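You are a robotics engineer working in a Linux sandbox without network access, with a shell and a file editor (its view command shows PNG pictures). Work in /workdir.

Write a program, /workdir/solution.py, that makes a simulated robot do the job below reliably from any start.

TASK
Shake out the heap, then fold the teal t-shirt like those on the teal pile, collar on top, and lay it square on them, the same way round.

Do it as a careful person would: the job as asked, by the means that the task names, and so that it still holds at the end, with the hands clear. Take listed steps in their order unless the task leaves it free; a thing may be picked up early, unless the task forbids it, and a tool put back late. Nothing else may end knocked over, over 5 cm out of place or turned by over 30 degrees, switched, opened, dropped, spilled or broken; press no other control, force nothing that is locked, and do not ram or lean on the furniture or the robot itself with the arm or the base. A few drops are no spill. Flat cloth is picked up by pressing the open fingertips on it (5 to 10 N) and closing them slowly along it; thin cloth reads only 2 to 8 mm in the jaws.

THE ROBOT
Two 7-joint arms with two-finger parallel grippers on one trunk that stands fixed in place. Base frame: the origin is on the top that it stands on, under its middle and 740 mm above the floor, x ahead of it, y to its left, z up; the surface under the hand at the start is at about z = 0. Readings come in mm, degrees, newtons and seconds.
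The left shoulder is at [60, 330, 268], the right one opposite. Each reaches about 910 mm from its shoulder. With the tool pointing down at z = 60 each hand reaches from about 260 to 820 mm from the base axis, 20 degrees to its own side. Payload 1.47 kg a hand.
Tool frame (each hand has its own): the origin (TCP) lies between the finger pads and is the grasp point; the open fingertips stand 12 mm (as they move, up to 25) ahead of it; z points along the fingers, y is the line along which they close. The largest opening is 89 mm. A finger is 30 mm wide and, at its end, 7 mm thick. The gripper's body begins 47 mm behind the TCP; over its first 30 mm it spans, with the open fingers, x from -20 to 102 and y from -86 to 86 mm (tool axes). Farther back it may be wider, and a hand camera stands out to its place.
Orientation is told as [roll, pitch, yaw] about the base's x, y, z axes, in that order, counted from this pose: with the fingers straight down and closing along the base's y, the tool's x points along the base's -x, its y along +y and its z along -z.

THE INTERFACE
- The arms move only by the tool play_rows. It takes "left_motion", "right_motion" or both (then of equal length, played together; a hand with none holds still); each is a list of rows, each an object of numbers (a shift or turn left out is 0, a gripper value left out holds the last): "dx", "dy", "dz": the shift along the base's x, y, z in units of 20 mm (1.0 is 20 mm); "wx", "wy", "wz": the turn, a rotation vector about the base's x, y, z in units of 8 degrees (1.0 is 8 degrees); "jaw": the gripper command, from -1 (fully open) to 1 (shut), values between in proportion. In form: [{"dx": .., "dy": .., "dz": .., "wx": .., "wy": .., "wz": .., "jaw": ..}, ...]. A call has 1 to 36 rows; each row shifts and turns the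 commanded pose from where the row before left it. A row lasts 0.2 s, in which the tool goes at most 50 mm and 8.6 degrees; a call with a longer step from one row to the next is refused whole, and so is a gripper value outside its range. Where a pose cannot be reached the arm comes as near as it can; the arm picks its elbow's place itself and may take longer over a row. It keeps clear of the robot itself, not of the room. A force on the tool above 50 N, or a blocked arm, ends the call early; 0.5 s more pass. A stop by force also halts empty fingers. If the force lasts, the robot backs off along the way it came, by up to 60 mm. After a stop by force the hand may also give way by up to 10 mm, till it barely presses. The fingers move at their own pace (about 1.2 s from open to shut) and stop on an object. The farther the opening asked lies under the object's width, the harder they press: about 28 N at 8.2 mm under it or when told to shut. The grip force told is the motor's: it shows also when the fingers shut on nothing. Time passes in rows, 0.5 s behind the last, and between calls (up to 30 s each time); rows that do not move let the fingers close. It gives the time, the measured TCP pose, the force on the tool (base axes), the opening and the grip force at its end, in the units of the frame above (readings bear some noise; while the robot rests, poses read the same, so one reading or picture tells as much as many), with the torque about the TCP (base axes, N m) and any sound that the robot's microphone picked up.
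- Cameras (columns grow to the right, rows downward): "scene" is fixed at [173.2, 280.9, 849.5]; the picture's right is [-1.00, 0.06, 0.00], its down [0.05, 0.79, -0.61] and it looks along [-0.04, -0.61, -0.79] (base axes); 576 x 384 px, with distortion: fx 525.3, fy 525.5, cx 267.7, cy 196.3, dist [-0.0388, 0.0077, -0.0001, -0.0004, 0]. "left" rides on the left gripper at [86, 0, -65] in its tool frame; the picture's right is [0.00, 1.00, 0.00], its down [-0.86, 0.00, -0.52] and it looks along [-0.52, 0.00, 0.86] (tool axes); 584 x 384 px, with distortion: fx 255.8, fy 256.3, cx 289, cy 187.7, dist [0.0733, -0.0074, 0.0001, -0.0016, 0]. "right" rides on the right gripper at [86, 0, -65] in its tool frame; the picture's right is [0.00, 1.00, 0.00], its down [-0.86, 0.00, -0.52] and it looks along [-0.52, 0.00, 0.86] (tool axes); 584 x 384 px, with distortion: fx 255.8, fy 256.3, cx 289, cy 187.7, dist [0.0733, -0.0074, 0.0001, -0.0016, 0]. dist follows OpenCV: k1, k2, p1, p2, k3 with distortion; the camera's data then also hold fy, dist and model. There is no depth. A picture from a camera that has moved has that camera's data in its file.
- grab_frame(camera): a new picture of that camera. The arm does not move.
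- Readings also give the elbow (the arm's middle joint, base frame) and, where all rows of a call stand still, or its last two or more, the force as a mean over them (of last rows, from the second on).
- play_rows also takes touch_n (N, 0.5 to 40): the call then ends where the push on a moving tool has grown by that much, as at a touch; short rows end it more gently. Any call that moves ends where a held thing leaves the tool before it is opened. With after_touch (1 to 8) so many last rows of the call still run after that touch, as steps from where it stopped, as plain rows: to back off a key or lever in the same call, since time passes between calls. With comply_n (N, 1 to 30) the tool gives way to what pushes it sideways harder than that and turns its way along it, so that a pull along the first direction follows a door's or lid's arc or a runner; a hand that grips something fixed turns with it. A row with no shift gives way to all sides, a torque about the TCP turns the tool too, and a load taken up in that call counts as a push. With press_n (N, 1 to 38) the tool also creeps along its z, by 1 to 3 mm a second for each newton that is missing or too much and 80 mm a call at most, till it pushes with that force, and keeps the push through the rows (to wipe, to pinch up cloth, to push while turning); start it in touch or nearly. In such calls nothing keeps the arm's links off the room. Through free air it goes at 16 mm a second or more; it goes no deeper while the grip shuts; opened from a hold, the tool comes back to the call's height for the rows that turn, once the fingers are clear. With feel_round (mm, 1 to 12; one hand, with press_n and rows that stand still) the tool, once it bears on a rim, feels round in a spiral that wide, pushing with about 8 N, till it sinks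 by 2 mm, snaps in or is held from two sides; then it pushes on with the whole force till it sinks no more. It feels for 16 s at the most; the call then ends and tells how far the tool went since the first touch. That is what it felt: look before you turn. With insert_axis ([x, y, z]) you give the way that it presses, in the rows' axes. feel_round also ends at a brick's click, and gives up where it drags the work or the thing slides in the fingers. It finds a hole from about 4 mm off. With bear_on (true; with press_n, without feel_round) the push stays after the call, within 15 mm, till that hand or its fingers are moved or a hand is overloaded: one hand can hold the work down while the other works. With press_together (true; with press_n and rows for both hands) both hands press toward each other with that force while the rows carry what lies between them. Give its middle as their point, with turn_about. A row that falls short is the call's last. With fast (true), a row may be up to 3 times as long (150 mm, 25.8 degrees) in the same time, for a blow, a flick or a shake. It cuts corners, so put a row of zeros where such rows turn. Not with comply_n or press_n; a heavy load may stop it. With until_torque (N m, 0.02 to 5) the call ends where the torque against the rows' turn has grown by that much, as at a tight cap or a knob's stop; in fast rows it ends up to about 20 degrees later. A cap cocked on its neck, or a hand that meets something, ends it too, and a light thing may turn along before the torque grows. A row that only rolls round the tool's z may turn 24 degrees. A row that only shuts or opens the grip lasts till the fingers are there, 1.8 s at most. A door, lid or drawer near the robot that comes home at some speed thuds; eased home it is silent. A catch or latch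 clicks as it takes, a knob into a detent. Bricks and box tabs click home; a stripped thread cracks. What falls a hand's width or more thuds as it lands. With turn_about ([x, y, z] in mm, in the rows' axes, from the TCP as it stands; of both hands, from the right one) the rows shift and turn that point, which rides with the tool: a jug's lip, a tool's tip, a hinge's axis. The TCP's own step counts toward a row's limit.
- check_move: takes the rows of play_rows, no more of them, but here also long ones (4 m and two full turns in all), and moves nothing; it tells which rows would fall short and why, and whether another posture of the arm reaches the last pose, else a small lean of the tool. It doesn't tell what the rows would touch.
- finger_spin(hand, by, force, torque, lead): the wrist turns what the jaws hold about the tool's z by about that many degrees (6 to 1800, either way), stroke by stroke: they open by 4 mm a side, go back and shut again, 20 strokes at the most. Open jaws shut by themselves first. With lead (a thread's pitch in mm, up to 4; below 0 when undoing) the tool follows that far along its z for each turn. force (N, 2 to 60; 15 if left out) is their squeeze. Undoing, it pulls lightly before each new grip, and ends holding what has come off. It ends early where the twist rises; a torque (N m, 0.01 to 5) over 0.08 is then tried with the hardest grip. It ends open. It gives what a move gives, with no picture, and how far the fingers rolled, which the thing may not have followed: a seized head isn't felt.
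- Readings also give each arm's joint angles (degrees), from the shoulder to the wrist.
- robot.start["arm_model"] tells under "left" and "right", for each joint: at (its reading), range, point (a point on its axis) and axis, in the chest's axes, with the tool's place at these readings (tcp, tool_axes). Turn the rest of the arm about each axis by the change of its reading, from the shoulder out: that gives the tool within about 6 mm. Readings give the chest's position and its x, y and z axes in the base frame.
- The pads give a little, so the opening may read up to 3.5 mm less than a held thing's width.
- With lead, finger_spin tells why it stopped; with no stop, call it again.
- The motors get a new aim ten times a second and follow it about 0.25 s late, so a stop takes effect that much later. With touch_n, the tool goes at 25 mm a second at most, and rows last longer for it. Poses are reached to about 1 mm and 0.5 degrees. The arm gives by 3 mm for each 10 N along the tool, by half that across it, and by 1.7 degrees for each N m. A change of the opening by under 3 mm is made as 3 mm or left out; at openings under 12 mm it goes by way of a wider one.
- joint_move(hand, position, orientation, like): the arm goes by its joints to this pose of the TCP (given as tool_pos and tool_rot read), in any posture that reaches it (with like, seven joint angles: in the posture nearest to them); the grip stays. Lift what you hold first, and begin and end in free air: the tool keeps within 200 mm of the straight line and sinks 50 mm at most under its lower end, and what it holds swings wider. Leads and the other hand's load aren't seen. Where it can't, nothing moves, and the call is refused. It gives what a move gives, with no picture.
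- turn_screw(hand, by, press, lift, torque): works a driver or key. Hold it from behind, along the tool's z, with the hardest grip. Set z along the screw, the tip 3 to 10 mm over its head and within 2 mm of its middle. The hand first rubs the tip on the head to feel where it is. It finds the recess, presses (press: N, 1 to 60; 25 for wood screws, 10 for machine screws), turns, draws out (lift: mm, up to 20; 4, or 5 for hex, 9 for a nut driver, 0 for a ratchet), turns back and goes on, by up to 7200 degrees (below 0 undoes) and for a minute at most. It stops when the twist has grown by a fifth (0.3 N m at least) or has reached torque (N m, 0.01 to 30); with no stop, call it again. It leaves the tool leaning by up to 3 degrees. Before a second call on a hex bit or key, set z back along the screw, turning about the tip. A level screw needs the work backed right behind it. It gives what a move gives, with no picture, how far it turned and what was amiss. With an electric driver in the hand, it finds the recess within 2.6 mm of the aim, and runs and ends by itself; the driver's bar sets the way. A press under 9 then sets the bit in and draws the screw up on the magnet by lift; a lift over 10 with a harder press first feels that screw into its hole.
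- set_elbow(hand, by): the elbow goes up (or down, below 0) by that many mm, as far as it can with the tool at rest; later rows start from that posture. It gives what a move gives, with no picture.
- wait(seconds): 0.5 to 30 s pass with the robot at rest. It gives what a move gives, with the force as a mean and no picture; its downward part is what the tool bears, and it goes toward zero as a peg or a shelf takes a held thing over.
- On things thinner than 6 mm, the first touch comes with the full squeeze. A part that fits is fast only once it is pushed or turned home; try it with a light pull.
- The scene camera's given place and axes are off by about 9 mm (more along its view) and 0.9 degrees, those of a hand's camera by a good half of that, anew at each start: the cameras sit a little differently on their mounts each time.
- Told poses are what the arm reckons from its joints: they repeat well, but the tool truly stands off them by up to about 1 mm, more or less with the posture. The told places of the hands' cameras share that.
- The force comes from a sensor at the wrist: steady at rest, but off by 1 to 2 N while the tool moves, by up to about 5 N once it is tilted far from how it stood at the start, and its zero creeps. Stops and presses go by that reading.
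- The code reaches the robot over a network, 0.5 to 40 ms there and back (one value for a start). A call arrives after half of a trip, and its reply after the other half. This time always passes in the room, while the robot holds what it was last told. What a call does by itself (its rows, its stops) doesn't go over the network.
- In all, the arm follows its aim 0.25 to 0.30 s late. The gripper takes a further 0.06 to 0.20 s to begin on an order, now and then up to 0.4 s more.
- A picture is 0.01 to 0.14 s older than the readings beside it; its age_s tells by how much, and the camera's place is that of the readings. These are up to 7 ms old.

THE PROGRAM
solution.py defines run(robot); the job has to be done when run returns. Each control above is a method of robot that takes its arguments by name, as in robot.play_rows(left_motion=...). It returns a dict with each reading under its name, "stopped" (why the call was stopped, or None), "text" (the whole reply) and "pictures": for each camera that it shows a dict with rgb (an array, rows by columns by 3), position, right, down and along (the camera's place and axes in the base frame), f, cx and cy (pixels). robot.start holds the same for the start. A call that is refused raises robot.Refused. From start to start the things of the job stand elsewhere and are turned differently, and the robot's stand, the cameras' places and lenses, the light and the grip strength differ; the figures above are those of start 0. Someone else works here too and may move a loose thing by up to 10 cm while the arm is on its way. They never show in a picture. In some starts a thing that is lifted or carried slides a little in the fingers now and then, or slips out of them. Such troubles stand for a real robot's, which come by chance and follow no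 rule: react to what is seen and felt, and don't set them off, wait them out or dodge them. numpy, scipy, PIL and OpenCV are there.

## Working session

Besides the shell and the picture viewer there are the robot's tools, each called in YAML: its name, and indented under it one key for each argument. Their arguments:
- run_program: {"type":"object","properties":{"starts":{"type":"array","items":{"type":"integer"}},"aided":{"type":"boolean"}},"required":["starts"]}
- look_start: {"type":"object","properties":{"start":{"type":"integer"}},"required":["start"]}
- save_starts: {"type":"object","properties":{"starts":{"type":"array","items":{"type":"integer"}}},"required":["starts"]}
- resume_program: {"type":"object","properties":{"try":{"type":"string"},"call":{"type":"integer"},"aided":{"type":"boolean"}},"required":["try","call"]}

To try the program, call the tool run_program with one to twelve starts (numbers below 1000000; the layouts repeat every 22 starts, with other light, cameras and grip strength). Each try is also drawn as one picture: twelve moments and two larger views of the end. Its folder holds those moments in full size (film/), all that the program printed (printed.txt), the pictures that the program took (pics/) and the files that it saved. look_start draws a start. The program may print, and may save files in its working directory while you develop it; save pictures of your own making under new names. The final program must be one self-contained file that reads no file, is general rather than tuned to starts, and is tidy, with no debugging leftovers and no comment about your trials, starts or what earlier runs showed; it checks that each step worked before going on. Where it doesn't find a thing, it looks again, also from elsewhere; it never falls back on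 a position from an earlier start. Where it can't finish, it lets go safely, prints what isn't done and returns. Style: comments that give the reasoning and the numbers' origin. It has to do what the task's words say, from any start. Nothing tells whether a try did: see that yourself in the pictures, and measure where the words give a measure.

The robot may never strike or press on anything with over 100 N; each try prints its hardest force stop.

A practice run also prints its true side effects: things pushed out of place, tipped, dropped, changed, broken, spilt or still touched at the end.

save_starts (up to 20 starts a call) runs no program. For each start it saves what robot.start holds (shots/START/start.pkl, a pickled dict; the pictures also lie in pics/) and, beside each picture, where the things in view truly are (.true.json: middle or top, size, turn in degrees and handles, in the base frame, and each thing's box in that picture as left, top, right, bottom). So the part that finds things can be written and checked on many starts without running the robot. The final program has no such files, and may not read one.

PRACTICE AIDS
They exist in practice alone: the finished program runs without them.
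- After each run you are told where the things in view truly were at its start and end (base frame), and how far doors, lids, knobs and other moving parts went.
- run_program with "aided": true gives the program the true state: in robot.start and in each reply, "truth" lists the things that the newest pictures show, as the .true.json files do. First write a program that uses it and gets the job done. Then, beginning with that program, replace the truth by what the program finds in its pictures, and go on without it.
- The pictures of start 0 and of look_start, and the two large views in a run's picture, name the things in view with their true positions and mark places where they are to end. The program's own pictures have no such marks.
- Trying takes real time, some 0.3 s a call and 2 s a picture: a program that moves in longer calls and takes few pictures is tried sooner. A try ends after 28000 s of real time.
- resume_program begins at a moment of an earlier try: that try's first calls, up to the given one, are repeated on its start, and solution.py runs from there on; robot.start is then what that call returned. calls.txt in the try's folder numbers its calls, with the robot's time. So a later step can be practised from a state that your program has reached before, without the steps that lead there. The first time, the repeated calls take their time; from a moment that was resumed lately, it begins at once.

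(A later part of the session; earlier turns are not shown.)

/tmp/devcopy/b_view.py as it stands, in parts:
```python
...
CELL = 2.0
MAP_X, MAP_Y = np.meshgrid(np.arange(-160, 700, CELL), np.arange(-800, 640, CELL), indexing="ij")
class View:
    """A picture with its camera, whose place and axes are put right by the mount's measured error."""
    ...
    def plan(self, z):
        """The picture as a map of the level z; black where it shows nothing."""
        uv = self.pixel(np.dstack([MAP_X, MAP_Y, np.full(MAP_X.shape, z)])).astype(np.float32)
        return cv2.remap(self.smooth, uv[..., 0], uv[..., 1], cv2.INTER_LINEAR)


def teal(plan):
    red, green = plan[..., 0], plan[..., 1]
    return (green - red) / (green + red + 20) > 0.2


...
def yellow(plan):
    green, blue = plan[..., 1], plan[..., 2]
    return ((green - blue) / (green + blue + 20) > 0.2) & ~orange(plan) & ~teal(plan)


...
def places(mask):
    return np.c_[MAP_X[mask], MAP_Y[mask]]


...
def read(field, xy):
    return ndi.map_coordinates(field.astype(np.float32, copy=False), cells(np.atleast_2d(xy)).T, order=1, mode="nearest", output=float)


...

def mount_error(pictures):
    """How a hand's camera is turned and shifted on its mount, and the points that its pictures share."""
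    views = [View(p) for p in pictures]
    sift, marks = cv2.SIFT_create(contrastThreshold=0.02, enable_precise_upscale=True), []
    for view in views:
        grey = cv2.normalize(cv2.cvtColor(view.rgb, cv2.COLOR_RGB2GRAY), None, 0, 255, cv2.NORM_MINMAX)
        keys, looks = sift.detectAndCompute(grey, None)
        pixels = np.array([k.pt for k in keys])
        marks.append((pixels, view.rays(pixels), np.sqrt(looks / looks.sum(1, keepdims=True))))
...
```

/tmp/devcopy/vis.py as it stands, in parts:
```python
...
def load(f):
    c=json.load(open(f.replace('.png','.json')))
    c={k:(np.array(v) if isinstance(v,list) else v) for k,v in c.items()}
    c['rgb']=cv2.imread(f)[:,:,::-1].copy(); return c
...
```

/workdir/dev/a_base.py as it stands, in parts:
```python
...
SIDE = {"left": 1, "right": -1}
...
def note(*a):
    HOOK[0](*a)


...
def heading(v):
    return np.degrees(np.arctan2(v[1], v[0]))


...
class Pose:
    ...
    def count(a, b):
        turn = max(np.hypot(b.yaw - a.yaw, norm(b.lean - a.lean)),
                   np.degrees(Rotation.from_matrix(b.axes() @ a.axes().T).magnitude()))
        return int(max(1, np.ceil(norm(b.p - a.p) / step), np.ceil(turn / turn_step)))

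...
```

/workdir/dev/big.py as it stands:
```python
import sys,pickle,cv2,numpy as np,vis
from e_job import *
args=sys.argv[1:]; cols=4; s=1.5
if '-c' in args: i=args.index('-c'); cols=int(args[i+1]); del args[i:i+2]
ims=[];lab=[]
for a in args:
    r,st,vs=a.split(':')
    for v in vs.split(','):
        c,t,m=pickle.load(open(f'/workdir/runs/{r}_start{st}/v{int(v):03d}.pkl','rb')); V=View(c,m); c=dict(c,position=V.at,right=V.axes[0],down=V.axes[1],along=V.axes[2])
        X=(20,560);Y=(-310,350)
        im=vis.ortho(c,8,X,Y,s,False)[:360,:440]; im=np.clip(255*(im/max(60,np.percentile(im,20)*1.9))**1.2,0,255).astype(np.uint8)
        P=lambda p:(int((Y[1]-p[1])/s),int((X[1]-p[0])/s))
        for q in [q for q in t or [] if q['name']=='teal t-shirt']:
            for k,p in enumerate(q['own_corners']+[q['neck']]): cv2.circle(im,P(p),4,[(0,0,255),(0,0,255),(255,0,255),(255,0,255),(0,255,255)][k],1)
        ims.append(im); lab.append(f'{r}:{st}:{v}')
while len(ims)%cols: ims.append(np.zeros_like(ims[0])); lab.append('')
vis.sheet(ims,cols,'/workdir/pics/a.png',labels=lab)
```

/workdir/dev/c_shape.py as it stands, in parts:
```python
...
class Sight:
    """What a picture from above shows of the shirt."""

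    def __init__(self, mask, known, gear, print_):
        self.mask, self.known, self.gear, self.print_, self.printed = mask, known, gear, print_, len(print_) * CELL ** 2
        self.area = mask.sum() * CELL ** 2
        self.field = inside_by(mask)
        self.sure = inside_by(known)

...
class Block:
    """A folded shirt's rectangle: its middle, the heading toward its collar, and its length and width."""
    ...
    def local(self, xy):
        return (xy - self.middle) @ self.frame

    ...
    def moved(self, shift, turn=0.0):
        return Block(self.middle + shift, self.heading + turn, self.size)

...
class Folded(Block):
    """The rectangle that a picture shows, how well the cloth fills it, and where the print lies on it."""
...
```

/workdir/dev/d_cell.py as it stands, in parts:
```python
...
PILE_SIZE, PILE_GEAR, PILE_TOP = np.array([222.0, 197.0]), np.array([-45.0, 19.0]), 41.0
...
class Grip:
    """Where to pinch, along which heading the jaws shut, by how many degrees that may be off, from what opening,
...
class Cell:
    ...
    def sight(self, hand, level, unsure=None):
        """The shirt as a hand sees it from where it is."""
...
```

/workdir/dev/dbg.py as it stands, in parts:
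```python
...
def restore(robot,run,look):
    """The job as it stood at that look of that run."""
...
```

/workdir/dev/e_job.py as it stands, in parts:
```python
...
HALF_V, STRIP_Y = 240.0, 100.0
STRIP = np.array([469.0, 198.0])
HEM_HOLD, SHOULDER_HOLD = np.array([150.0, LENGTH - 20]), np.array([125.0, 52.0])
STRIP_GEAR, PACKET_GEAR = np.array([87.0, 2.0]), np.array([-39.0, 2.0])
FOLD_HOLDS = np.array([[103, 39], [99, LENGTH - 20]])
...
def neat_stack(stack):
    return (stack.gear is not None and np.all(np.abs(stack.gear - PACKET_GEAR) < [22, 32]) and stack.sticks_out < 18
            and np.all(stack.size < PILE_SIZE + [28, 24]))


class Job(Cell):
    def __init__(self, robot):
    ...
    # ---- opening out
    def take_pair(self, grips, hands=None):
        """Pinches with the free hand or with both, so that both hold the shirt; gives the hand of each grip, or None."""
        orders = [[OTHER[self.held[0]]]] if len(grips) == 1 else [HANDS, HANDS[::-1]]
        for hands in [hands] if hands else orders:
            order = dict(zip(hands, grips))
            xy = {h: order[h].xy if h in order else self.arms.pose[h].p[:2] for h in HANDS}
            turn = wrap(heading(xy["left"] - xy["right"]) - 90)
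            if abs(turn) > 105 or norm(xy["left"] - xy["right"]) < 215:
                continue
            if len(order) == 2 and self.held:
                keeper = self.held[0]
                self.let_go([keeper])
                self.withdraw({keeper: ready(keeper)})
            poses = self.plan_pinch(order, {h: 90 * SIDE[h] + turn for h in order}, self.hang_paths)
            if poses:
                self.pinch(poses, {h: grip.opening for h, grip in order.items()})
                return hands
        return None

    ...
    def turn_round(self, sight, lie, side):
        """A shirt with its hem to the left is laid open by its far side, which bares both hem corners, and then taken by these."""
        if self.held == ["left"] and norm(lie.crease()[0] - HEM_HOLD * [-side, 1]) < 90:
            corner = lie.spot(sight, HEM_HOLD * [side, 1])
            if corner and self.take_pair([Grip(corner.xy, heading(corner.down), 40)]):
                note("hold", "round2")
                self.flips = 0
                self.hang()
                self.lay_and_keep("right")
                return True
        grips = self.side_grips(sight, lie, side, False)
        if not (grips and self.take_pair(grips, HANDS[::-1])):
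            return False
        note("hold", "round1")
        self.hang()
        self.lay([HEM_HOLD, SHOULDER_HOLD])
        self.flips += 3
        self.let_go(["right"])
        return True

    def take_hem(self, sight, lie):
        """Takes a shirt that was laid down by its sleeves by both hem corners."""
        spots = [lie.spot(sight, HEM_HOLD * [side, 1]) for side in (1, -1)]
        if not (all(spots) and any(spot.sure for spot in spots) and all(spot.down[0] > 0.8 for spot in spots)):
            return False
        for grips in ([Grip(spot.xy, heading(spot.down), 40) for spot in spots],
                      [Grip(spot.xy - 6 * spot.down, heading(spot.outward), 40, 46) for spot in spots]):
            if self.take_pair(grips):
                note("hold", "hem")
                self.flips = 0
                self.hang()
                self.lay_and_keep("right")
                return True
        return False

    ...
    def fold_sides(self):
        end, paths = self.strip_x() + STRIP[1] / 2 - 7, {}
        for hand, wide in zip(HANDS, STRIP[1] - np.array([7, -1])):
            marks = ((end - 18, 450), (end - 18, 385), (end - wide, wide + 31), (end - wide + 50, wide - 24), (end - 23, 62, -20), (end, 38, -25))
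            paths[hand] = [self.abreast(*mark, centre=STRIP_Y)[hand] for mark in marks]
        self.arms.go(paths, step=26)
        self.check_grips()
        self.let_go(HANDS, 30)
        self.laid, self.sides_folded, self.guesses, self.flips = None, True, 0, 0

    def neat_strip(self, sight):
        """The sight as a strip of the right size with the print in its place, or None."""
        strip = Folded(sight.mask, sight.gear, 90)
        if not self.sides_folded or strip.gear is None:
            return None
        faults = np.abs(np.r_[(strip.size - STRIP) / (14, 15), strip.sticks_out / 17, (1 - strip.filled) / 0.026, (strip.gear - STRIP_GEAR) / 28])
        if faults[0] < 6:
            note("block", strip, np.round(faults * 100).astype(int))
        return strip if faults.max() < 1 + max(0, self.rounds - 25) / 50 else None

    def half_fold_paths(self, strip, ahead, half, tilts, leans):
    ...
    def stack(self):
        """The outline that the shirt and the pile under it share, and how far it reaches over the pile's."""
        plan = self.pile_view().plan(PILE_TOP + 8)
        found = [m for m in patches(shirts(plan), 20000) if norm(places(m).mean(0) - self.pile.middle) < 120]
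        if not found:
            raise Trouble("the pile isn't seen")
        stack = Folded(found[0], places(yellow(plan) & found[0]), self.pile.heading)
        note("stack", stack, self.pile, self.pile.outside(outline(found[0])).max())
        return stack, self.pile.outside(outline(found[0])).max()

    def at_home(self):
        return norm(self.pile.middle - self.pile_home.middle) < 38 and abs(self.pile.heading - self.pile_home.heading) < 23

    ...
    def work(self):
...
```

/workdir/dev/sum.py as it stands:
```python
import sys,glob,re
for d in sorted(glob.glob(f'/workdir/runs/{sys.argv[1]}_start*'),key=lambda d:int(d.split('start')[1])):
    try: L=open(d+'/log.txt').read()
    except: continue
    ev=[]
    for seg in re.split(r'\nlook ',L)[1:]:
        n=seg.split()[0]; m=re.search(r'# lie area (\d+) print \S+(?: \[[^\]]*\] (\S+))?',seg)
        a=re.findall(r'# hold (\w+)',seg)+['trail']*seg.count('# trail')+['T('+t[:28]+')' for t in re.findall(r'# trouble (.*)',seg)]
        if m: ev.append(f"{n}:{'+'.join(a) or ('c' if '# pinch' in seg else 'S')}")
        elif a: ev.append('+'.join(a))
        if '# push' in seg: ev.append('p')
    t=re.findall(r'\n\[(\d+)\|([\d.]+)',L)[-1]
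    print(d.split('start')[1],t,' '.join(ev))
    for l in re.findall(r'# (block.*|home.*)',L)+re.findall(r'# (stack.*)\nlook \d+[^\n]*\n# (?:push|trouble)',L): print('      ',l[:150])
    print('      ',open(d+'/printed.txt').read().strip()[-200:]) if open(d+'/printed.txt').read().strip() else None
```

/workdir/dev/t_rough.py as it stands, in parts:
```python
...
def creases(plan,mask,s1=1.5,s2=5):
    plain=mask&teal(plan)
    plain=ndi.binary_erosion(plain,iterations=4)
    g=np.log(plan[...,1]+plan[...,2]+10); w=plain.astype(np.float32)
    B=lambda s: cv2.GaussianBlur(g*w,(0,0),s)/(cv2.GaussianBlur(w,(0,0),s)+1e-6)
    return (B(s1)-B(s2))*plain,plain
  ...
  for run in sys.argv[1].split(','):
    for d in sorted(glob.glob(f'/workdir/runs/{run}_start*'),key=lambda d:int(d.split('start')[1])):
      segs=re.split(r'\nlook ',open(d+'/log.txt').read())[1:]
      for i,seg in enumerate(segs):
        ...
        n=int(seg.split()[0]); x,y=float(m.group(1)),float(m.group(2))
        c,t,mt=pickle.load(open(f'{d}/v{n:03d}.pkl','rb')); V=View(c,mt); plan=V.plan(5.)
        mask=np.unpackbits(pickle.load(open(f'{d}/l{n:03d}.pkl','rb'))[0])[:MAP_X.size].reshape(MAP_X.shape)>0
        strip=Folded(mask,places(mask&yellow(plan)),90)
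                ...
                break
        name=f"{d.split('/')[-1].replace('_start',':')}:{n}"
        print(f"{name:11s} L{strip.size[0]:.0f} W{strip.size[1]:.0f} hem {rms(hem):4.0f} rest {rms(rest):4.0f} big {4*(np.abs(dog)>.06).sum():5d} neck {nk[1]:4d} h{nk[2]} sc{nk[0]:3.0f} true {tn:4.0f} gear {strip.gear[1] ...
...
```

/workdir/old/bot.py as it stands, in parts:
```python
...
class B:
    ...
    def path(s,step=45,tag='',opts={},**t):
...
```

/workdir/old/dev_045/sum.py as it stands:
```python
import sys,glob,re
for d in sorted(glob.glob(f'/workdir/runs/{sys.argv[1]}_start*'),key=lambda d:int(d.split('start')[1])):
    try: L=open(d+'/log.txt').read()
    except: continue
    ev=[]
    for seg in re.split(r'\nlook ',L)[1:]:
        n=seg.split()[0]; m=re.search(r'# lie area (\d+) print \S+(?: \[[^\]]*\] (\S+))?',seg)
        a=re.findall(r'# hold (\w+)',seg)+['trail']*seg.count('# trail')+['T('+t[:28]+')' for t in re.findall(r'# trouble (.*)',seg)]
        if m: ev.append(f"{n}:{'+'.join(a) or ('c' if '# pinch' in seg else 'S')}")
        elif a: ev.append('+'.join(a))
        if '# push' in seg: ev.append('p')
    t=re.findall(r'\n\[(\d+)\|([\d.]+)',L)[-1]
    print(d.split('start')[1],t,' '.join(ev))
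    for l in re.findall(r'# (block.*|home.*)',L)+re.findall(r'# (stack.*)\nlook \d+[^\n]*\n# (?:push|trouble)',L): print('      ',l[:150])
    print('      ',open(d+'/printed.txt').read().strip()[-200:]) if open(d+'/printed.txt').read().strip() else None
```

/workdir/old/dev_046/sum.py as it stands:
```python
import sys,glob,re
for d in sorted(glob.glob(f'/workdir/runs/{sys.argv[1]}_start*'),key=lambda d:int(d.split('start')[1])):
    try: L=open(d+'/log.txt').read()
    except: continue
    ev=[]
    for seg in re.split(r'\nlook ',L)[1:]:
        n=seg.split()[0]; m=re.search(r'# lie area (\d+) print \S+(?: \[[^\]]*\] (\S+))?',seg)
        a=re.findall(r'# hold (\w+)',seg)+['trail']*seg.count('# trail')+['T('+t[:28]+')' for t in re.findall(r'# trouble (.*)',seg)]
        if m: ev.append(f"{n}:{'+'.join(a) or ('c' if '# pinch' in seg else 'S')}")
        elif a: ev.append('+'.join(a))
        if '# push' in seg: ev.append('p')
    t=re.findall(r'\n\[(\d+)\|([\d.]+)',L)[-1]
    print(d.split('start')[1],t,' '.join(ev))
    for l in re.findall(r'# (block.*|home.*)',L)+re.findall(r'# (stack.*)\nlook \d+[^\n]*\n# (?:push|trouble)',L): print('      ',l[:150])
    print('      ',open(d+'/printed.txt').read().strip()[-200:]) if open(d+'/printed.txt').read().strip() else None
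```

View /workdir/pics/a.png

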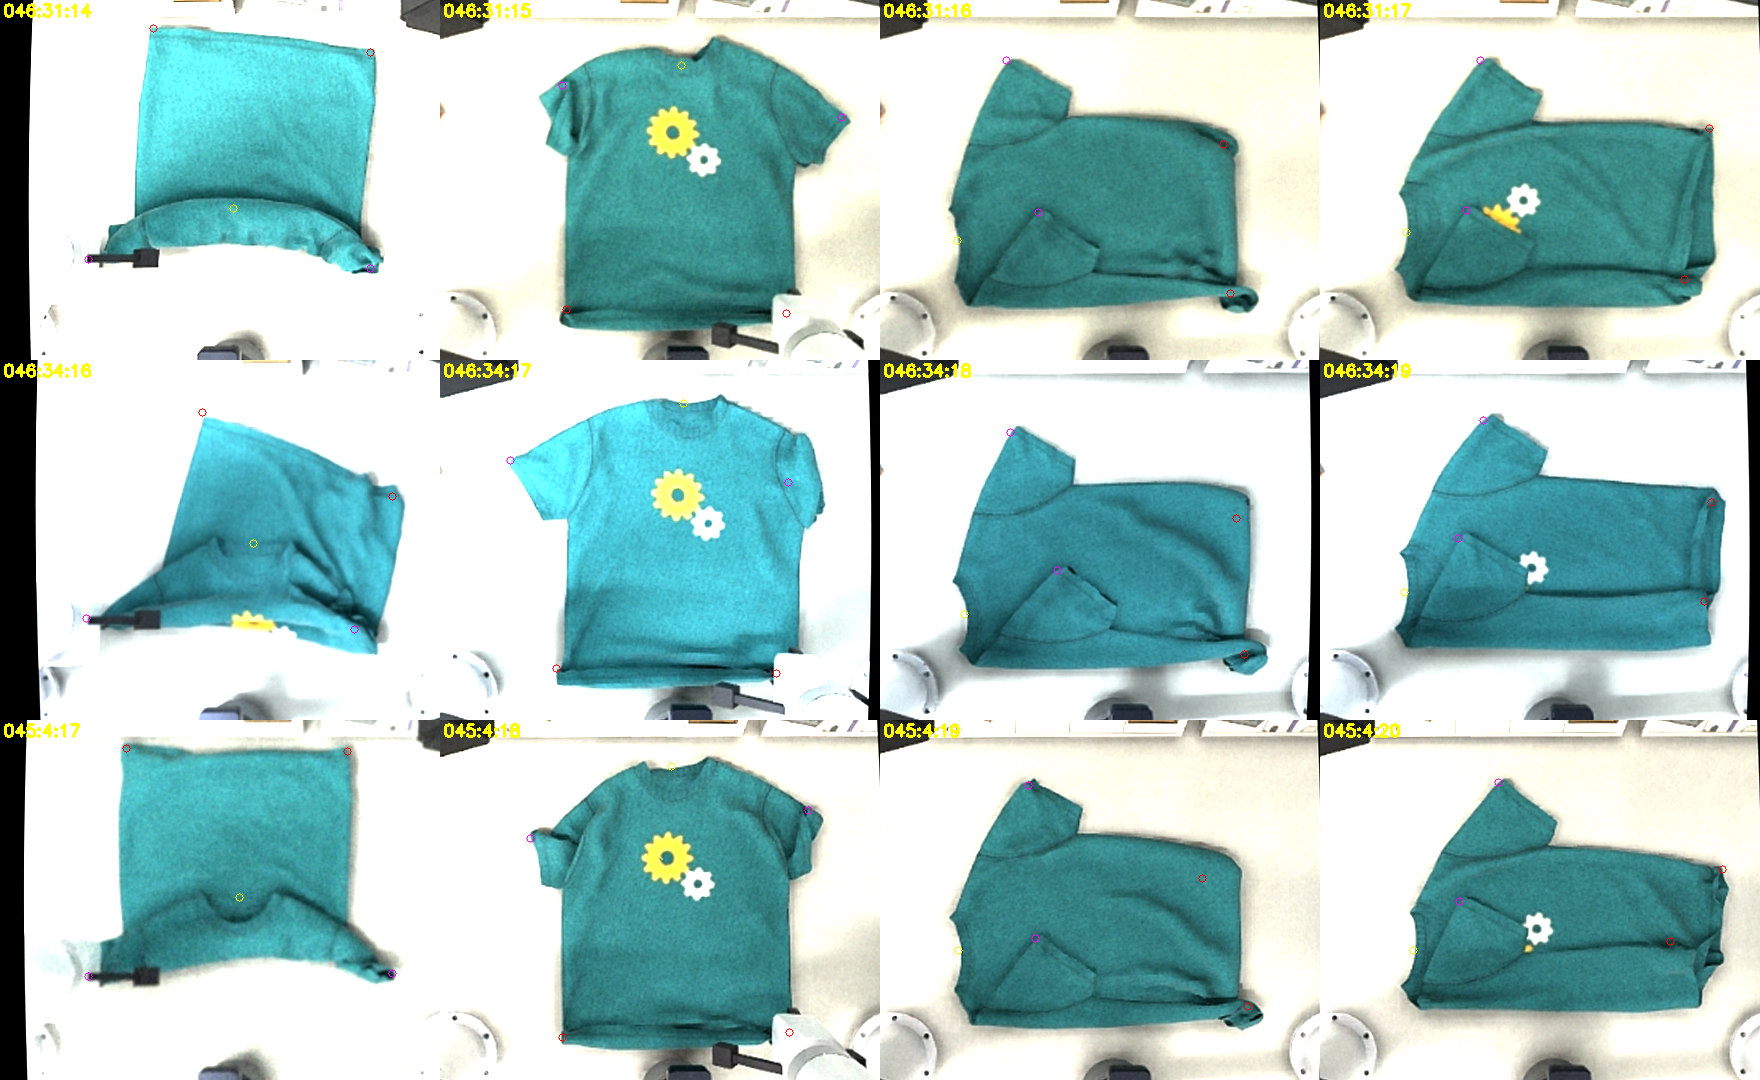

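```bash
cd /workdir/dev; cat > t_rough2.py <<'E'
import sys,glob,re,pickle,cv2,numpy as np
from e_job import *
def shade(plan,mask):
    plain=ndi.binary_erosion(mask&teal(plan),iterations=4); w=plain.astype(np.float32)
    g=np.log(plan[...,1]+plan[...,2]+10)
    B=lambda s: cv2.GaussianBlur(g*w,(0,0),s)/(cv2.GaussianBlur(w,(0,0),s)+1e-6)
    return (g-B(1.5)),(B(1.5)-B(5)),plain
out=[]
for run in sys.argv[1].split(','):
    for d in sorted(glob.glob(f'/workdir/runs/{run}_start*'),key=lambda d:int(d.split('start')[1])):
      segs=re.split(r'\nlook ',open(d+'/log.txt').read())[1:]; first=False
      for i,seg in enumerate(segs):
        n=int(seg.split()[0]); name=f"{d.split('/')[-1].replace('_start',':')}:{n}"
        if '# block' in seg:
            c,t,mt=pickle.load(open(f'{d}/v{n:03d}.pkl','rb')); plan=View(c,mt).plan(5.)
            mask=np.unpackbits(pickle.load(open(f'{d}/l{n:03d}.pkl','rb'))[0])[:MAP_X.size].reshape(MAP_X.shape)>0
            strip=Folded(mask,places(mask&yellow(plan)),90); fine,dog,plain=shade(plan,mask)
            a=strip.local(np.dstack([MAP_X,MAP_Y]))[...,0]; nz=1480*np.median(np.abs(fine[plain]))
            r=[1000*np.sqrt((dog[plain&m]**2).mean()) for m in (a<-150,(a>-150)&(a<0),a>0,a>-150)]
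            print(f"{name:11s} grain {nz:3.0f} hem/low/top/rest",np.round(r).astype(int),'net',np.round(np.sqrt(np.maximum(np.square(r)-(0.6*nz)**2,0))).astype(int),'ztop',[q['top_z'] for q in t if q['name']=='teal t-shirt']); first=True
        elif '# stack' in seg and first:
            first=False
            c,t,mt=pickle.load(open(f'{d}/v{n:03d}.pkl','rb')); plan=View(c,mt).plan(49.)
            m=re.search(r'# stack <\[ *([-\d.]+) +([-\d.]+)\] (\S+)',seg); b=Block([float(m.group(1)),float(m.group(2))],float(m.group(3)),PILE_SIZE)
            fine,dog,plain=shade(plan,b.mask(-12)); nz=1480*np.median(np.abs(fine[plain])); r=1000*np.sqrt((dog[plain]**2).mean())
            print(f"{'':70s} stack grain {nz:.0f} {r:.0f} net {np.sqrt(r*r-(.6*nz)**2):.0f} top",[q['top_z'] for q in t if q['name']=='teal t-shirt'])
E
python t_rough2.py 043,045,046
```

```text
043:0:26    grain   7 hem/low/top/rest [18 29 27 28] net [17 29 27 28] ztop [27.0]
                                                                       stack grain 12 21 net 19 top [74.0]
043:1:19    grain  10 hem/low/top/rest [18 25 27 26] net [17 25 26 25] ztop [33.0]
043:1:27    grain  11 hem/low/top/rest [21 24 28 26] net [20 23 27 25] ztop [34.0]
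                                                                       stack grain 19 30 net 27 top [83.0]
043:2:20    grain   9 hem/low/top/rest [21 25 20 23] net [20 25 19 22] ztop [26.0]
043:2:28    grain   9 hem/low/top/rest [19 29 27 28] net [18 29 26 28] ztop [39.0]
043:3:17    grain   9 hem/low/top/rest [19 21 21 21] net [18 21 21 21] ztop [28.0]
                                                                       stack grain 15 19 net 17 top [82.0]
043:5:19    grain  11 hem/low/top/rest [17 17 24 21] net [16 16 23 20] ztop [27.0]
043:5:27    grain  11 hem/low/top/rest [21 21 23 22] net [20 20 23 21] ztop [30.0]
043:7:19    grain   7 hem/low/top/rest [16 23 30 27] net [16 23 29 27] ztop [33.0]
043:9:24    grain   9 hem/low/top/rest [23 30 26 28] net [22 29 25 27] ztop [29.0]
043:10:19   grain  11 hem/low/top/rest [18 27 24 25] net [17 26 23 25] ztop [39.0]
043:10:22   grain  11 hem/low/top/rest [23 26 28 27] net [22 25 28 26] ztop [28.0]
043:18:19   grain   8 hem/low/top/rest [22 17 22 20] net [22 17 22 19] ztop [32.0]
043:19:20   grain  11 hem/low/top/rest [16 19 33 27] net [15 18 32 27] ztop [25.0]
043:19:29   grain  11 hem/low/top/rest [24 26 41 35] net [24 25 41 34] ztop [36.0]
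043:21:16   grain  10 hem/low/top/rest [20 19 26 23] net [19 18 25 22] ztop [29.0]
043:21:30   grain   9 hem/low/top/rest [23 24 21 22] net [22 23 20 22] ztop [30.0]
045:2:20    grain   9 hem/low/top/rest [14 23 22 23] net [13 22 21 22] ztop [26.0]
                                                                       stack grain 13 22 net 20 top [78.0]
045:4:21    grain  10 hem/low/top/rest [49 26 23 24] net [49 25 22 23] ztop [37.0]
                                                                       stack grain 13 22 net 20 top [82.0]
045:6:20    grain   9 hem/low/top/rest [16 18 29 25] net [15 17 29 24] ztop [33.0]
                                                                       stack grain 15 25 net 23 top [76.0]
045:8:16    grain   8 hem/low/top/rest [14 21 20 20] net [13 20 19 20] ztop [28.0]
                                                                       stack grain 14 22 net 20 top [74.0]
045:8:33    grain   8 hem/low/top/rest [56 21 17 19] net [56 21 16 19] ztop [41.0]
                                                                       stack grain 14 24 net 23 top [85.0]
045:11:20   grain   8 hem/low/top/rest [35 17 20 19] net [35 16 19 18] ztop [34.0]
                                                                       stack grain 15 27 net 26 top [81.0]
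045:13:20   grain  13 hem/low/top/rest [21 26 45 38] net [20 25 45 37] ztop [38.0]
                                                                       stack grain 16 38 net 37 top [88.0]
045:14:20   grain   9 hem/low/top/rest [25 25 24 25] net [24 24 23 24] ztop [32.0]
                                                                       stack grain 16 20 net 17 top [81.0]
045:16:30   grain   9 hem/low/top/rest [16 20 25 22] net [15 19 24 22] ztop [27.0]
                                                                       stack grain 10 20 net 19 top [74.0]
045:20:19   grain  10 hem/low/top/rest [18 20 23 22] net [17 19 23 21] ztop [29.0]
                                                                       stack grain 12 22 net 21 top [79.0]
045:20:34   grain  10 hem/low/top/rest [20 19 24 22] net [19 18 23 21] ztop [35.0]
045:20:37   grain  10 hem/low/top/rest [14 20 30 26] net [12 19 29 25] ztop [37.0]
                                                                       stack grain 13 33 net 32 top [82.0]
045:21:19   grain  10 hem/low/top/rest [16 21 28 25] net [15 20 28 24] ztop [29.0]
                                                                       stack grain 16 28 net 26 top [78.0]
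046:27:19   grain  12 hem/low/top/rest [20 25 30 28] net [19 24 29 27] ztop [31.0]
                                                                       stack grain 14 22 net 21 top [74.0]
046:29:21   grain   9 hem/low/top/rest [21 25 42 34] net [20 24 41 34] ztop [40.0]
                                                                       stack grain 19 40 net 38 top [96.0]
046:30:16   grain  10 hem/low/top/rest [19 20 21 20] net [18 19 20 19] ztop [26.0]
                                                                       stack grain 13 25 net 24 top [81.0]
046:31:18   grain  10 hem/low/top/rest [61 22 27 24] net [61 21 26 24] ztop [47.0]
                                                                       stack grain 14 22 net 20 top [86.0]
046:31:38   grain  10 hem/low/top/rest [53 19 27 23] net [52 18 26 22] ztop [42.0]
                                                                       stack grain 15 30 net 28 top [88.0]
046:34:20   grain  10 hem/low/top/rest [43 22 24 23] net [43 21 23 22] ztop [36.0]
046:34:31   grain  11 hem/low/top/rest [55 27 33 30] net [55 26 32 30] ztop [38.0]
                                                                       stack grain 12 24 net 23 top [90.0]
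046:39:33   grain   8 hem/low/top/rest [23 34 32 33] net [23 34 31 32] ztop [32.0]
                                                                       stack grain 14 30 net 29 top [78.0]
046:41:19   grain   8 hem/low/top/rest [16 11 21 17] net [15 10 21 16] ztop [24.0]
                                                                       stack grain 15 23 net 21 top [74.0]
046:42:16   grain   9 hem/low/top/rest [17 19 23 22] net [16 19 23 21] ztop [25.0]
                                                                       stack grain 11 22 net 21 top [79.0]
046:54:21   grain   9 hem/low/top/rest [16 17 23 20] net [15 16 22 20] ztop [29.0]
                                                                       stack grain 10 21 net 20 top [79.0]
046:62:20   grain  10 hem/low/top/rest [19 18 30 25] net [18 17 29 24] ztop [35.0]
                                                                       stack grain 15 29 net 28 top [88.0]
046:62:38   grain  10 hem/low/top/rest [18 26 24 25] net [17 25 23 24] ztop [28.0]
                                                                       stack grain 14 23 net 21 top [74.0]
046:65:16   grain   9 hem/low/top/rest [19 18 19 19] net [18 17 18 18] ztop [27.0]
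                                                                       stack grain 20 23 net 19 top [80.0]
046:67:19   grain   8 hem/low/top/rest [27 20 27 24] net [26 19 26 23] ztop [32.0]
                                                                       stack grain 15 27 net 25 top [83.0]
```

```bash
cd /workdir/dev; python - <<'E'
import re
def sub(f,a,b):
    s=open(f).read(); assert s.count(a)==1,(f,a,s.count(a)); open(f,'w').write(s.replace(a,b))
sub('b_view.py','''def mount_error(pictures):''','''def creases(plan, mask):
    """How much the plain cloth's brightness varies over 3 to 10 mm, as a part of it; the lighting varies more slowly."""
    plain = ndi.binary_erosion(mask & teal(plan), iterations=4)
    weight, bright = plain.astype(np.float32), np.log(plan[..., 1] + plan[..., 2] + 10)
    fine, coarse = (cv2.GaussianBlur(bright * weight, (0, 0), s) / (cv2.GaussianBlur(weight, (0, 0), s) + 1e-6) for s in (1.5, 5))
    return np.sqrt(np.mean((fine - coarse)[plain] ** 2)) if plain.any() else 1.0


def mount_error(pictures):''')
sub('c_shape.py','''    def __init__(self, mask, known, gear, print_):
        self.mask, self.known, self.gear, self.print_, self.printed = mask, known, gear, print_, len(print_) * CELL ** 2
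''','''    def __init__(self, plan, mask, known):
        self.plan, self.mask, self.known = plan, mask, known
        inner = ndi.binary_erosion(mask, iterations=3)
        light = plan[..., 0] > 1.8 * np.median(plan[mask, 0])
        self.gear, self.print_ = places(inner & yellow(plan)), places(inner & light & ~teal(plan))
        self.printed = len(self.print_) * CELL ** 2
''')
sub('d_cell.py','''        if not found:
            return None
        inner = ndi.binary_erosion(found[0], iterations=3)
        light = plan[..., 0] > 1.8 * np.median(plan[found[0], 0])
        return Sight(found[0], known if unsure is None else known & ~unsure, places(inner & yellow(plan)), places(inner & light & ~teal(plan)))
''','''        return Sight(plan, found[0], known if unsure is None else known & ~unsure) if found else None
''')
f='e_job.py'
sub(f,'STRIP = np.array([469.0, 198.0])','STRIP = np.array([469.0, 205.0])')
sub(f,'np.array([87.0, 2.0]), np.array([-39.0, 2.0])','np.array([87.0, -2.0]), np.array([-39.0, -2.0])')
sub(f,'STRIP[1] - np.array([7, -1])','STRIP[1] + np.array([-5, 3])')
sub(f,'PILE_SIZE + [28, 24]','PILE_SIZE + [28, 30]')
sub(f,'def take_pair(self, grips, hands=None):','def take_pair(self, grips, hands=None, wind=0):')
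sub(f,'{h: 90 * SIDE[h] + turn for h in order}','{"left": 90 + turn, "right": -90 + turn + wind}')
sub(f,'''            if self.take_pair(grips):
                note("hold", "hem")''','''            if self.take_pair(grips, wind=-170):
                note("hold", "hem")''')
sub(f,'''Grip(corner.xy, heading(corner.down), 40)]):''','''Grip(corner.xy, heading(corner.down), 40)], wind=-170):''')
sub(f,'''        faults = np.abs(np.r_[(strip.size - STRIP) / (14, 15), strip.sticks_out / 17, (1 - strip.filled) / 0.026, (strip.gear - STRIP_GEAR) / 28])
''','''        hem_end = ~strip.moved(strip.frame @ [125, 0]).mask(40)
        faults = np.abs(np.r_[(strip.size - STRIP) / (14, 15), strip.sticks_out / 17, (1 - strip.filled) / 0.026, (strip.gear - STRIP_GEAR) / 28,
                              creases(sight.plan, sight.mask & ~hem_end) / 0.029, creases(sight.plan, sight.mask & hem_end) / 0.04])
''')
sub(f,'''        return strip if faults.max() < 1 + max(0, self.rounds - 25) / 50 else None
''','''        allowed = 1 + np.clip((self.rounds - 25) / 50, 0, 0.5)
        if faults[-1] > allowed:
            self.sides_folded, self.guesses = False, 9
        return strip if faults.max() < allowed else None
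''')
sub(f,'< 38 and abs(self.pile.heading - self.pile_home.heading) < 23','< 42 and abs(self.pile.heading - self.pile_home.heading) < 24')
E
python - <<'E'
import sys; sys.path.insert(0,'/workdir/dev')
import pickle,numpy as np
from e_job import *
for r,n in (('046_start31',18),('046_start31',38),('046_start34',20),('046_start29',21),('046_start27',19),('046_start67',19),('046_start41',19),('046_start39',33),('043_start0',26),('045_start11',20)):
    d='/workdir/runs/'+r
    c,t,mt=pickle.load(open(f'{d}/v{n:03d}.pkl','rb')); plan=View(c,mt).plan(5.)
    mask=np.unpackbits(pickle.load(open(f'{d}/l{n:03d}.pkl','rb'))[0])[:MAP_X.size].reshape(MAP_X.shape)>0
    strip=Folded(mask,places(mask&yellow(plan)),90); hem_end = ~strip.moved(strip.frame @ [125, 0]).mask(40)
    print(r,n,round(creases(plan,mask&~hem_end),4),round(creases(plan,mask&hem_end),4))
E
grep -n "^look 1[345] " ../runs/046_start31/log.txt | cut -c1-60; sed -n 95,110p ../runs/046_start31/calls.txt
```

```text
046_start31 18 0.0243 0.063
046_start31 38 0.0235 0.053
046_start34 20 0.0228 0.0452
046_start29 21 0.0349 0.0209
046_start27 19 0.0277 0.0198
046_start67 19 0.0236 0.0264
046_start41 19 0.0173 0.0164
046_start39 33 0.0328 0.0225
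043_start0 26 0.0279 0.0176
045_start11 20 0.0188 0.0359
113:look 13 c50 [[376, -37, 2], [381, -166, 10], [299, -295,
148:look 14 c64 [[518, 120, 2], [481, -205, 5], [158, -206, 
194:look 15 c82 [[96, 160, 12], [90, -169, 21], [384, -252, 
95 190.1 s joint_move
96 190.2 s grab_frame
97 190.7 s check_move
98 193.8 s play_rows
99 200.0 s play_rows
100 203.4 s play_rows
101 204.8 s play_rows
102 205.6 s play_rows
103 207.6 s play_rows
104 207.6 s check_move
105 212.4 s play_rows
106 214.4 s play_rows
107 214.4 s check_move
108 218.6 s play_rows
109 219.9 s joint_move
110 220.0 s grab_frame
```

```bash
cd /workdir; cat > solution.py <<'E'
import sys; sys.path.insert(0,'/workdir/dev')
import dbg, e_job
from e_job import *
def run(robot):
    job=dbg.restore(robot,'046_start31',14)
    e_job.ROUNDS=7
    job.push_home=lambda: None
    try: job.work()
    except Trouble as why: print(why)
E
```

```text
(no output)
```

resume_program:
  try: "046_start31"
  call: 64
  aided: true

```text
start 31: the program crashed; ended at 124 s after 2 calls; force stops 0; side effects: bed towel was pushed out of place; fair tee is still touched; picture: runs/047_start31/film.png
truly, at the start (base frame, mm): teal t-shirt middle [210.0, -127.0, 36.0], its own corners (two of the hem, then the upper outer ends) [[137.0, -123.0, 3.0], [222.0, -106.0, 20.0], [226.0, -228.0, 1.0], [156.0, -50.0, 1.0]], the middle of its top edge [303.0, -175.0, 3.0], 17% lying open; folded teal t-shirt middle [266.0, -506.0, 31.0], turned -98.0 degrees; folded teal t-shirt middle [275.0, -511.0, 10.0], turned -100.0 degrees; towel middle [437.0, -29.0, 27.0], its own corners [[377.0, -28.0, 1.0], [439.0, -98.0, 19.0], [374.0, -50.0, 50.0], [443.0, 95.0, 1.0]], 22% lying open; winder leaflet middle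 [635.0, -243.0, 133.0], turned -90.0 degrees; box leaflet middle [635.0, 207.0, 133.0], turned -90.0 degrees
truly, at the end (base frame, mm): teal t-shirt middle [288.0, -22.0, 10.0], its own corners (two of the hem, then the upper outer ends) [[518.0, 120.0, 2.0], [481.0, -205.0, 5.0], [158.0, -206.0, 2.0], [171.0, 217.0, 18.0]], the middle of its top edge [247.0, 0.0, 2.0], 64% lying open; towel middle [379.0, 447.0, 18.0], its own corners [[291.0, 497.0, 1.0], [348.0, 365.0, 14.0], [332.0, 420.0, 25.0], [417.0, 569.0, 1.0]], 27% lying open
Traceback (most recent call last):
  File "solution.py", line 8, in run
    try: job.work()
         ~~~~~~~~^^
  File "/workdir/dev/e_job.py", line 583, in work
    sight = self.look_down()
  File "/workdir/dev/e_job.py", line 186, in look_down
    return self.sight(hand, level, self.laid and self.laid.pleats)
           ~~~~~~~~~~^^^^^^^^^^^^^^^^^^^^^^^^^^^^^^^^^^^^^^^^^^^^^
  File "/workdir/dev/d_cell.py", line 98, in sight
    view = self.look(hand)
  File "/workdir/dev/d_cell.py", line 55, in look
    return View(self.picture(hand), self.mount[hand])
                ~~~~~~~~~~~~^^^^^^
  File "/workdir/dev/d_cell.py", line 51, in picture
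    note("look", reply["pictures"][hand], reply.get("truth"), self.mount[hand])
    ~~~~^^^^^^^^^^^^^^^^^^^^^^^^^^^^^^^^^^^^^^^^^^^^^^^^^^^^^^^^^^^^^^^^^^^^^^^
  File "/workdir/dev/a_base.py", line 19, in note
    HOOK[0](*a)
    ~~~~~~~^^^^
  File "/workdir/dev/dbg.py", line 24, in note
    if j: pickle.dump({k:v for k,v in j.__dict__.items() if k not in('robot','arms','matcher')}|{'pose':j.arms.pose},open(f's{N[0]:03d}.pkl','wb'))
          ~~~~~~~~~~~^^^^^^^^^^^^^^^^^^^^^^^^^^^^^^^^^^^^^^^^^^^^^^^^^^^^^^^^^^^^^^^^^^^^^^^^^^^^^^^^^^^^^^^^^^^^^^^^^^^^^^^^^^^^^^^^^^^^^^^^^^^^^^
AttributeError: Can't get local object 'run.<locals>.<lambda>'
```

```bash
cd /workdir; cat > solution.py <<'E'
import sys; sys.path.insert(0,'/workdir/dev')
import dbg, e_job
from e_job import *
def run(robot):
    job=dbg.restore(robot,'046_start31',14)
    e_job.ROUNDS=7
    Job.push_home=lambda self: None
    try: job.work()
    except Trouble as why: print(why)
E
```

```text
(no output)
```

resume_program:
  try: "046_start31"
  call: 64
  aided: true

```text
start 31: the program ran to its end; ended at 325 s after 92 calls; force stops 0; side effects: tee pile was pushed out of place; bed towel was pushed out of place; picture: runs/048_start31/film.png
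truly, at the start (base frame, mm): teal t-shirt middle [210.0, -127.0, 36.0], its own corners (two of the hem, then the upper outer ends) [[137.0, -123.0, 3.0], [222.0, -106.0, 20.0], [226.0, -228.0, 1.0], [156.0, -50.0, 1.0]], the middle of its top edge [303.0, -175.0, 3.0], 17% lying open; folded teal t-shirt middle [266.0, -506.0, 31.0], turned -98.0 degrees; folded teal t-shirt middle [275.0, -511.0, 10.0], turned -100.0 degrees; towel middle [437.0, -29.0, 27.0], its own corners [[377.0, -28.0, 1.0], [439.0, -98.0, 19.0], [374.0, -50.0, 50.0], [443.0, 95.0, 1.0]], 22% lying open; winder leaflet middle [635.0, -243.0, 133.0], turned -90.0 degrees; box leaflet middle [635.0, 207.0, 133.0], turned -90.0 degrees
truly, at the end (base frame, mm): teal t-shirt middle [377.0, -275.0, 52.0], its own corners (two of the hem, then the upper outer ends) [[302.0, -147.0, 52.0], [416.0, -160.0, 53.0], [328.0, -245.0, 55.0], [410.0, -273.0, 50.0]], the middle of its top edge [380.0, -166.0, 48.0], 29% lying open; folded teal t-shirt middle [379.0, -255.0, 10.0], turned -3.0 degrees; winder leaflet middle [635.0, -243.0, 133.0], turned -90.0 degrees; towel middle [379.0, 447.0, 18.0], its own corners [[291.0, 497.0, 1.0], [348.0, 365.0, 14.0], [332.0, 420.0, 25.0], [417.0, 569.0, 1.0]], 27% lying open
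```

```bash
cd /workdir/dev; python sum.py 048; grep -E "^# (pinch|lay|stack|block)" ../runs/048_start31/log.txt | cut -c1-170; ls ../runs/048_start31/v*; python big.py 048:31:15,16,17,18,19,20 -c 3
```

```text
31 ('606', '325.1') 15:shoulder 16:flip 17:fold 18:S half
       block <[379.  99.] 90.0 [468. 204.]> fill 0.99 out 9 gear [96.2 -0.8] [ 7  6 53 25 33  4 68 51]
# pinch {'right': <[ 468. -192.   31.] -276 [0. 0.]>, 'left': <[501. 104.  35.] 104 [  5. -21.]>}
# lay 262.21 450.0 90.0 14.69 False
# pinch {'left': <[ 464. -100.   31.] 0 [0. 0.]>}
# lay 384.14 392.07 133.24 0.0 True
# pinch {'left': <[274. 214.  31.] 96 [-0.  0.]>, 'right': <[ 318. -199.   31.] -84 [ 0. -0.]>}
# lay 421.2 366.26 159.06 0.0 True
# pinch {'left': <[316. 199.  31.] 87 [0. 0.]>, 'right': <[ 291. -211.   31.] -93 [-0. -0.]>}
# block <[379.  99.] 90.0 [468. 204.]> fill 0.99 out 9 gear [96.2 -0.8] [ 7  6 53 25 33  4 68 51]
# pinch {'left': <[297. 117.  33.] 180 [ 6. -0.]>, 'right': <[461. 117.  33.] -180 [-6.  0.]>}
# stack <[ 379. -266.] 88.1 [235. 211.]> fill 1.00 out 4 gear [-36.4  -1. ] <[ 382. -262.] 87.1 [222. 197.]> 14.09
# stack <[ 379. -266.] 88.1 [235. 211.]> fill 1.00 out 4 gear [-36.2  -1.1] <[ 382. -262.] 87.1 [222. 197.]> 14.09
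../runs/048_start31/v014.pkl
../runs/048_start31/v015.pkl
../runs/048_start31/v016.pkl
../runs/048_start31/v017.pkl
../runs/048_start31/v018.pkl
../runs/048_start31/v019.pkl
../runs/048_start31/v020.pkl
../runs/048_start31/v021.pkl
../runs/048_start31/v022.pkl
../runs/048_start31/v023.pkl
```

View /workdir/pics/a.png

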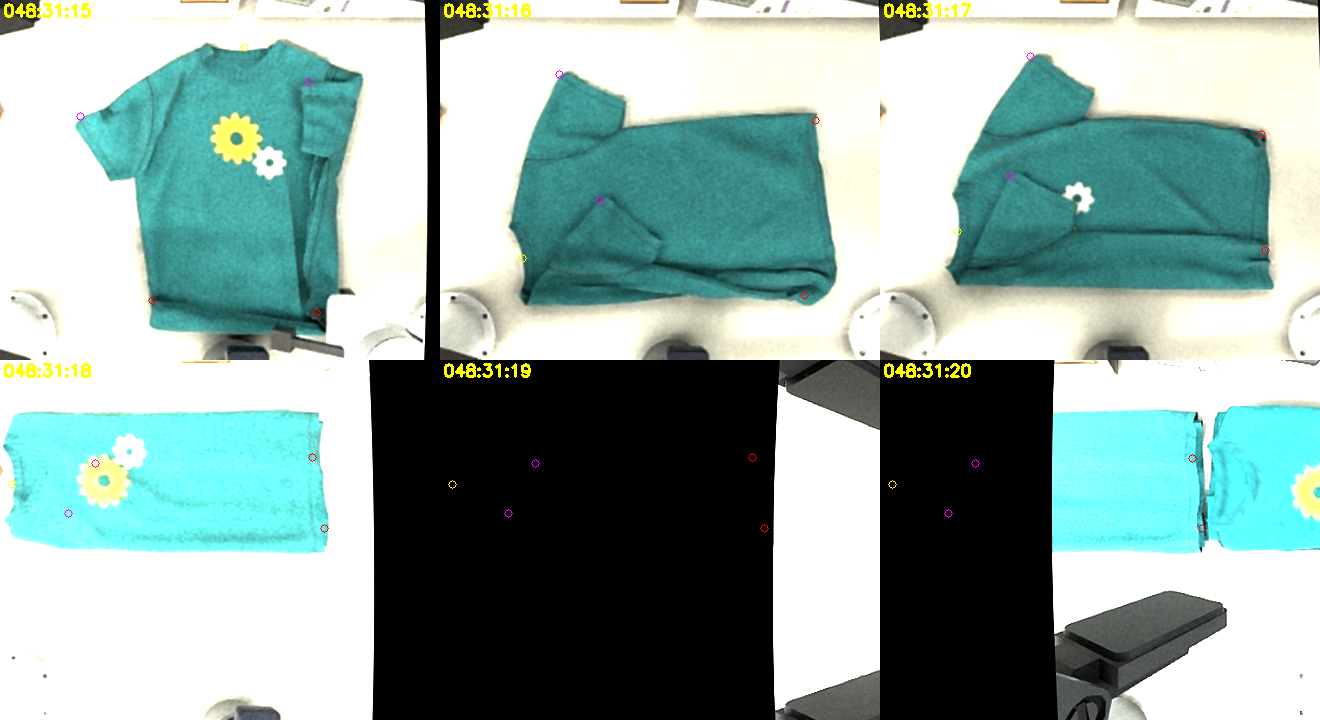

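```bash
cd /workdir/dev; python t_neck.py 048; sed -n '/^look 14/,/^look 15/p' ../runs/048_start31/log.txt | cut -c1-170
```

```text
048_start31 18 strip [468. 211.] neck [231.  20.] top 26.0 | seen 468. 204. 0.99 96.2 -0.8
        stack [230. 207.] neck [96. -6.] top 73.0 on pile [1. 7.] 1.0 neck on pile [98.  3.] {}
look 14 c2 [[518, 120, 2], [481, -205, 5], [158, -206, 2], [171, 217, 18]] neck [247.0, 0.0, 2.0] 0.64
# lie area 111 print 0.0 [276.7  53.9 200.9  -5.  -13.3] 0.864 [[-231, 176], [261, 117]]
# spot [150. 448.] [ 467.8 -191.9] [0.2 1.2 0.3] 1.0
# spot [-150.  448.] [501.  104.1] [-1.1 -0.8  0.1] 1.0
[19|126.3|c3] play 1 {}
     l <[175. 200.  41.] 90 [-11.  13.]> F [-0.3, 0.3, -0.2] gap 48.4 0.0 [6, -32, 52, 171, 32, 53, -65]
     r <[ 280. -169.  531.] -90 [-0. 31.]> F [0.1, -0.1, 0.3] gap 88.7 0.1 [8, -38, -1, 106, 31, 105, -72]
[24|129.7|c5] play 9 {}
     l <[300. 271. 290.] 90 [-0.  0.]> F [0.0, 0.2, -0.4] gap 88.3 0.1 [-4, -48, 12, 144, 9, 83, -87]
     r <[ 280. -169.  531.] -90 [-0. 31.]> F [0.1, -0.1, 0.2] gap 88.7 0.1 [8, -38, -1, 106, 31, 105, -72]
[25|130.8|c6] swing [ 14. -47.   0. 145.  -0.  82. -76.]
     l <[300. 271. 290.] 90 [-0.  0.]> F [0.0, 0.5, -0.3] gap 88.3 0.1 [13, -47, 1, 145, 0, 82, -77]
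     r <[ 280. -169.  531.] -90 [-0. 31.]> F [0.1, 0.0, 0.3] gap 88.7 0.0 [8, -38, -1, 106, 31, 105, -72]
# pinch {'right': <[ 468. -192.   31.] -276 [0. 0.]>, 'left': <[501. 104.  35.] 104 [  5. -21.]>}
[30|137.1|c8] play 27 {}
     l <[502. 104.  35.] 104 [  5. -22.]> F [-0.1, 0.4, -0.6] gap 56.4 0.1 [21, 20, 4, 131, 47, 22, -95]
     r <[ 467. -191.   31.] -277 [-0.  0.]> F [0.5, -0.3, -0.1] gap 56.1 0.1 [-35, 23, 52, 136, -33, 34, 139]
[59|143.3|c9] play 4 {'press_n': 5}
     l <[503. 100.  30.] 103 [  5. -22.]> F [-1.1, 0.3, 4.9] gap 5.9 6.2 [20, 21, 5, 130, 48, 21, -96]
     r <[ 468. -190.   27.] -276 [0. 0.]> F [-0.4, -0.2, 5.0] gap 4.0 27.6 [-34, 24, 50, 135, -34, 34, 140]
# hold hem
[88|149.5|c10] play 27 {}
     l <[487. 140. 531.] 89 [11. -1.]> F [-0.8, -10.4, -0.3] gap 3.1 28.3 [22, 1, 4, 67, -4, 102, -65]
     r <[ 488. -142.  534.] -90 [12.  1.]> F [0.4, 10.2, -1.2] gap 4.3 28.4 [-17, 2, 44, 67, -6, 102, -64]
[92|150.6|c11] play 32 {'touch_n': 1.5}
     l <[487. 138. 531.] 89 [11. -1.]> F [-0.5, -7.5, -0.2] gap 3.1 28.1 [22, 2, 5, 67, -5, 102, -65]
     r <[ 487. -139.  533.] -90 [11.  1.]> F [0.0, 7.1, -0.9] gap 4.3 27.9 [-16, 2, 45, 66, -6, 102, -64]
[95|151.3|c12] play 1 {}
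     l <[488. 133. 532.] 90 [11. -0.]> F [-0.5, -4.9, -0.5] gap 3.1 28.1 [23, 2, 5, 65, -5, 102, -64]
     r <[ 488. -134.  534.] -90 [12.  1.]> F [0.0, 4.5, -0.6] gap 4.0 27.9 [-15, 3, 45, 65, -8, 102, -63]
[104|153.4|c13] play 7 {'fast': True}
     l <[489. 133. 531.] 90 [11. -0.]> F [-0.2, -5.5, -0.3] gap 3.1 28.0 [22, 3, 6, 65, -6, 102, -64]
     r <[ 488. -134.  534.] -90 [12.  0.]> F [0.2, 4.3, -0.8] gap 4.0 27.8 [-15, 3, 45, 65, -8, 102, -63]
# lay 262.21 450.0 90.0 14.69 False
[132|159.8|c15] play 22 {}
     l <[ 94. 132.  44.] 91 [-0.  3.]> F [-0.5, -4.8, 0.2] gap 3.1 28.0 [62, -34, 28, 179, 26, 37, -25]
     r <[  92. -132.   44.] -90 [-1. -3.]> F [0.6, 4.9, -0.1] gap 4.0 27.6 [63, -34, 28, 179, 26, 37, -25]
[141|161.8|c16] play 1 {}
     l <[ 93. 132.  44.] 91 [-0.  3.]> F [-0.1, 0.2, -0.6] gap 48.4 0.1 [62, -34, 28, 179, 26, 37, -24]
     r <[  92. -136.   42.] -90 [-1. -3.]> F [0.3, 0.2, -0.1] gap 4.0 28.1 [63, -34, 28, 180, 26, 37, -25]
[156|165.9|c18] play 14 {}
     l <[281. 173. 528.] 90 [ -0. -30.]> F [-0.1, -0.1, -0.1] gap 88.3 0.0 [52, -44, -19, 108, 11, 96, -52]
     r <[  92. -136.   42.] -90 [-1. -3.]> F [0.3, 0.2, -0.1] gap 4.0 27.2 [63, -34, 28, 180, 26, 37, -25]
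[163|167.6|c19] swing [  6. -38.   0. 106.  31. 106. -74.]
     l <[281. 173. 528.] 90 [ -0. -30.]> F [-0.2, 0.3, -0.4] gap 88.3 0.1 [8, -38, -1, 106, 30, 106, -73]
     r <[  92. -136.   42.] -90 [-1. -3.]> F [0.3, 0.2, -0.1] gap 4.0 27.8 [63, -34, 28, 180, 26, 37, -25]
look 15 c20 [[110, 122, 12], [91, -125, 20], [436, -113, 9], [386, 229, 1]] neck [489.0, -16.0, 2.0] 0.74
```

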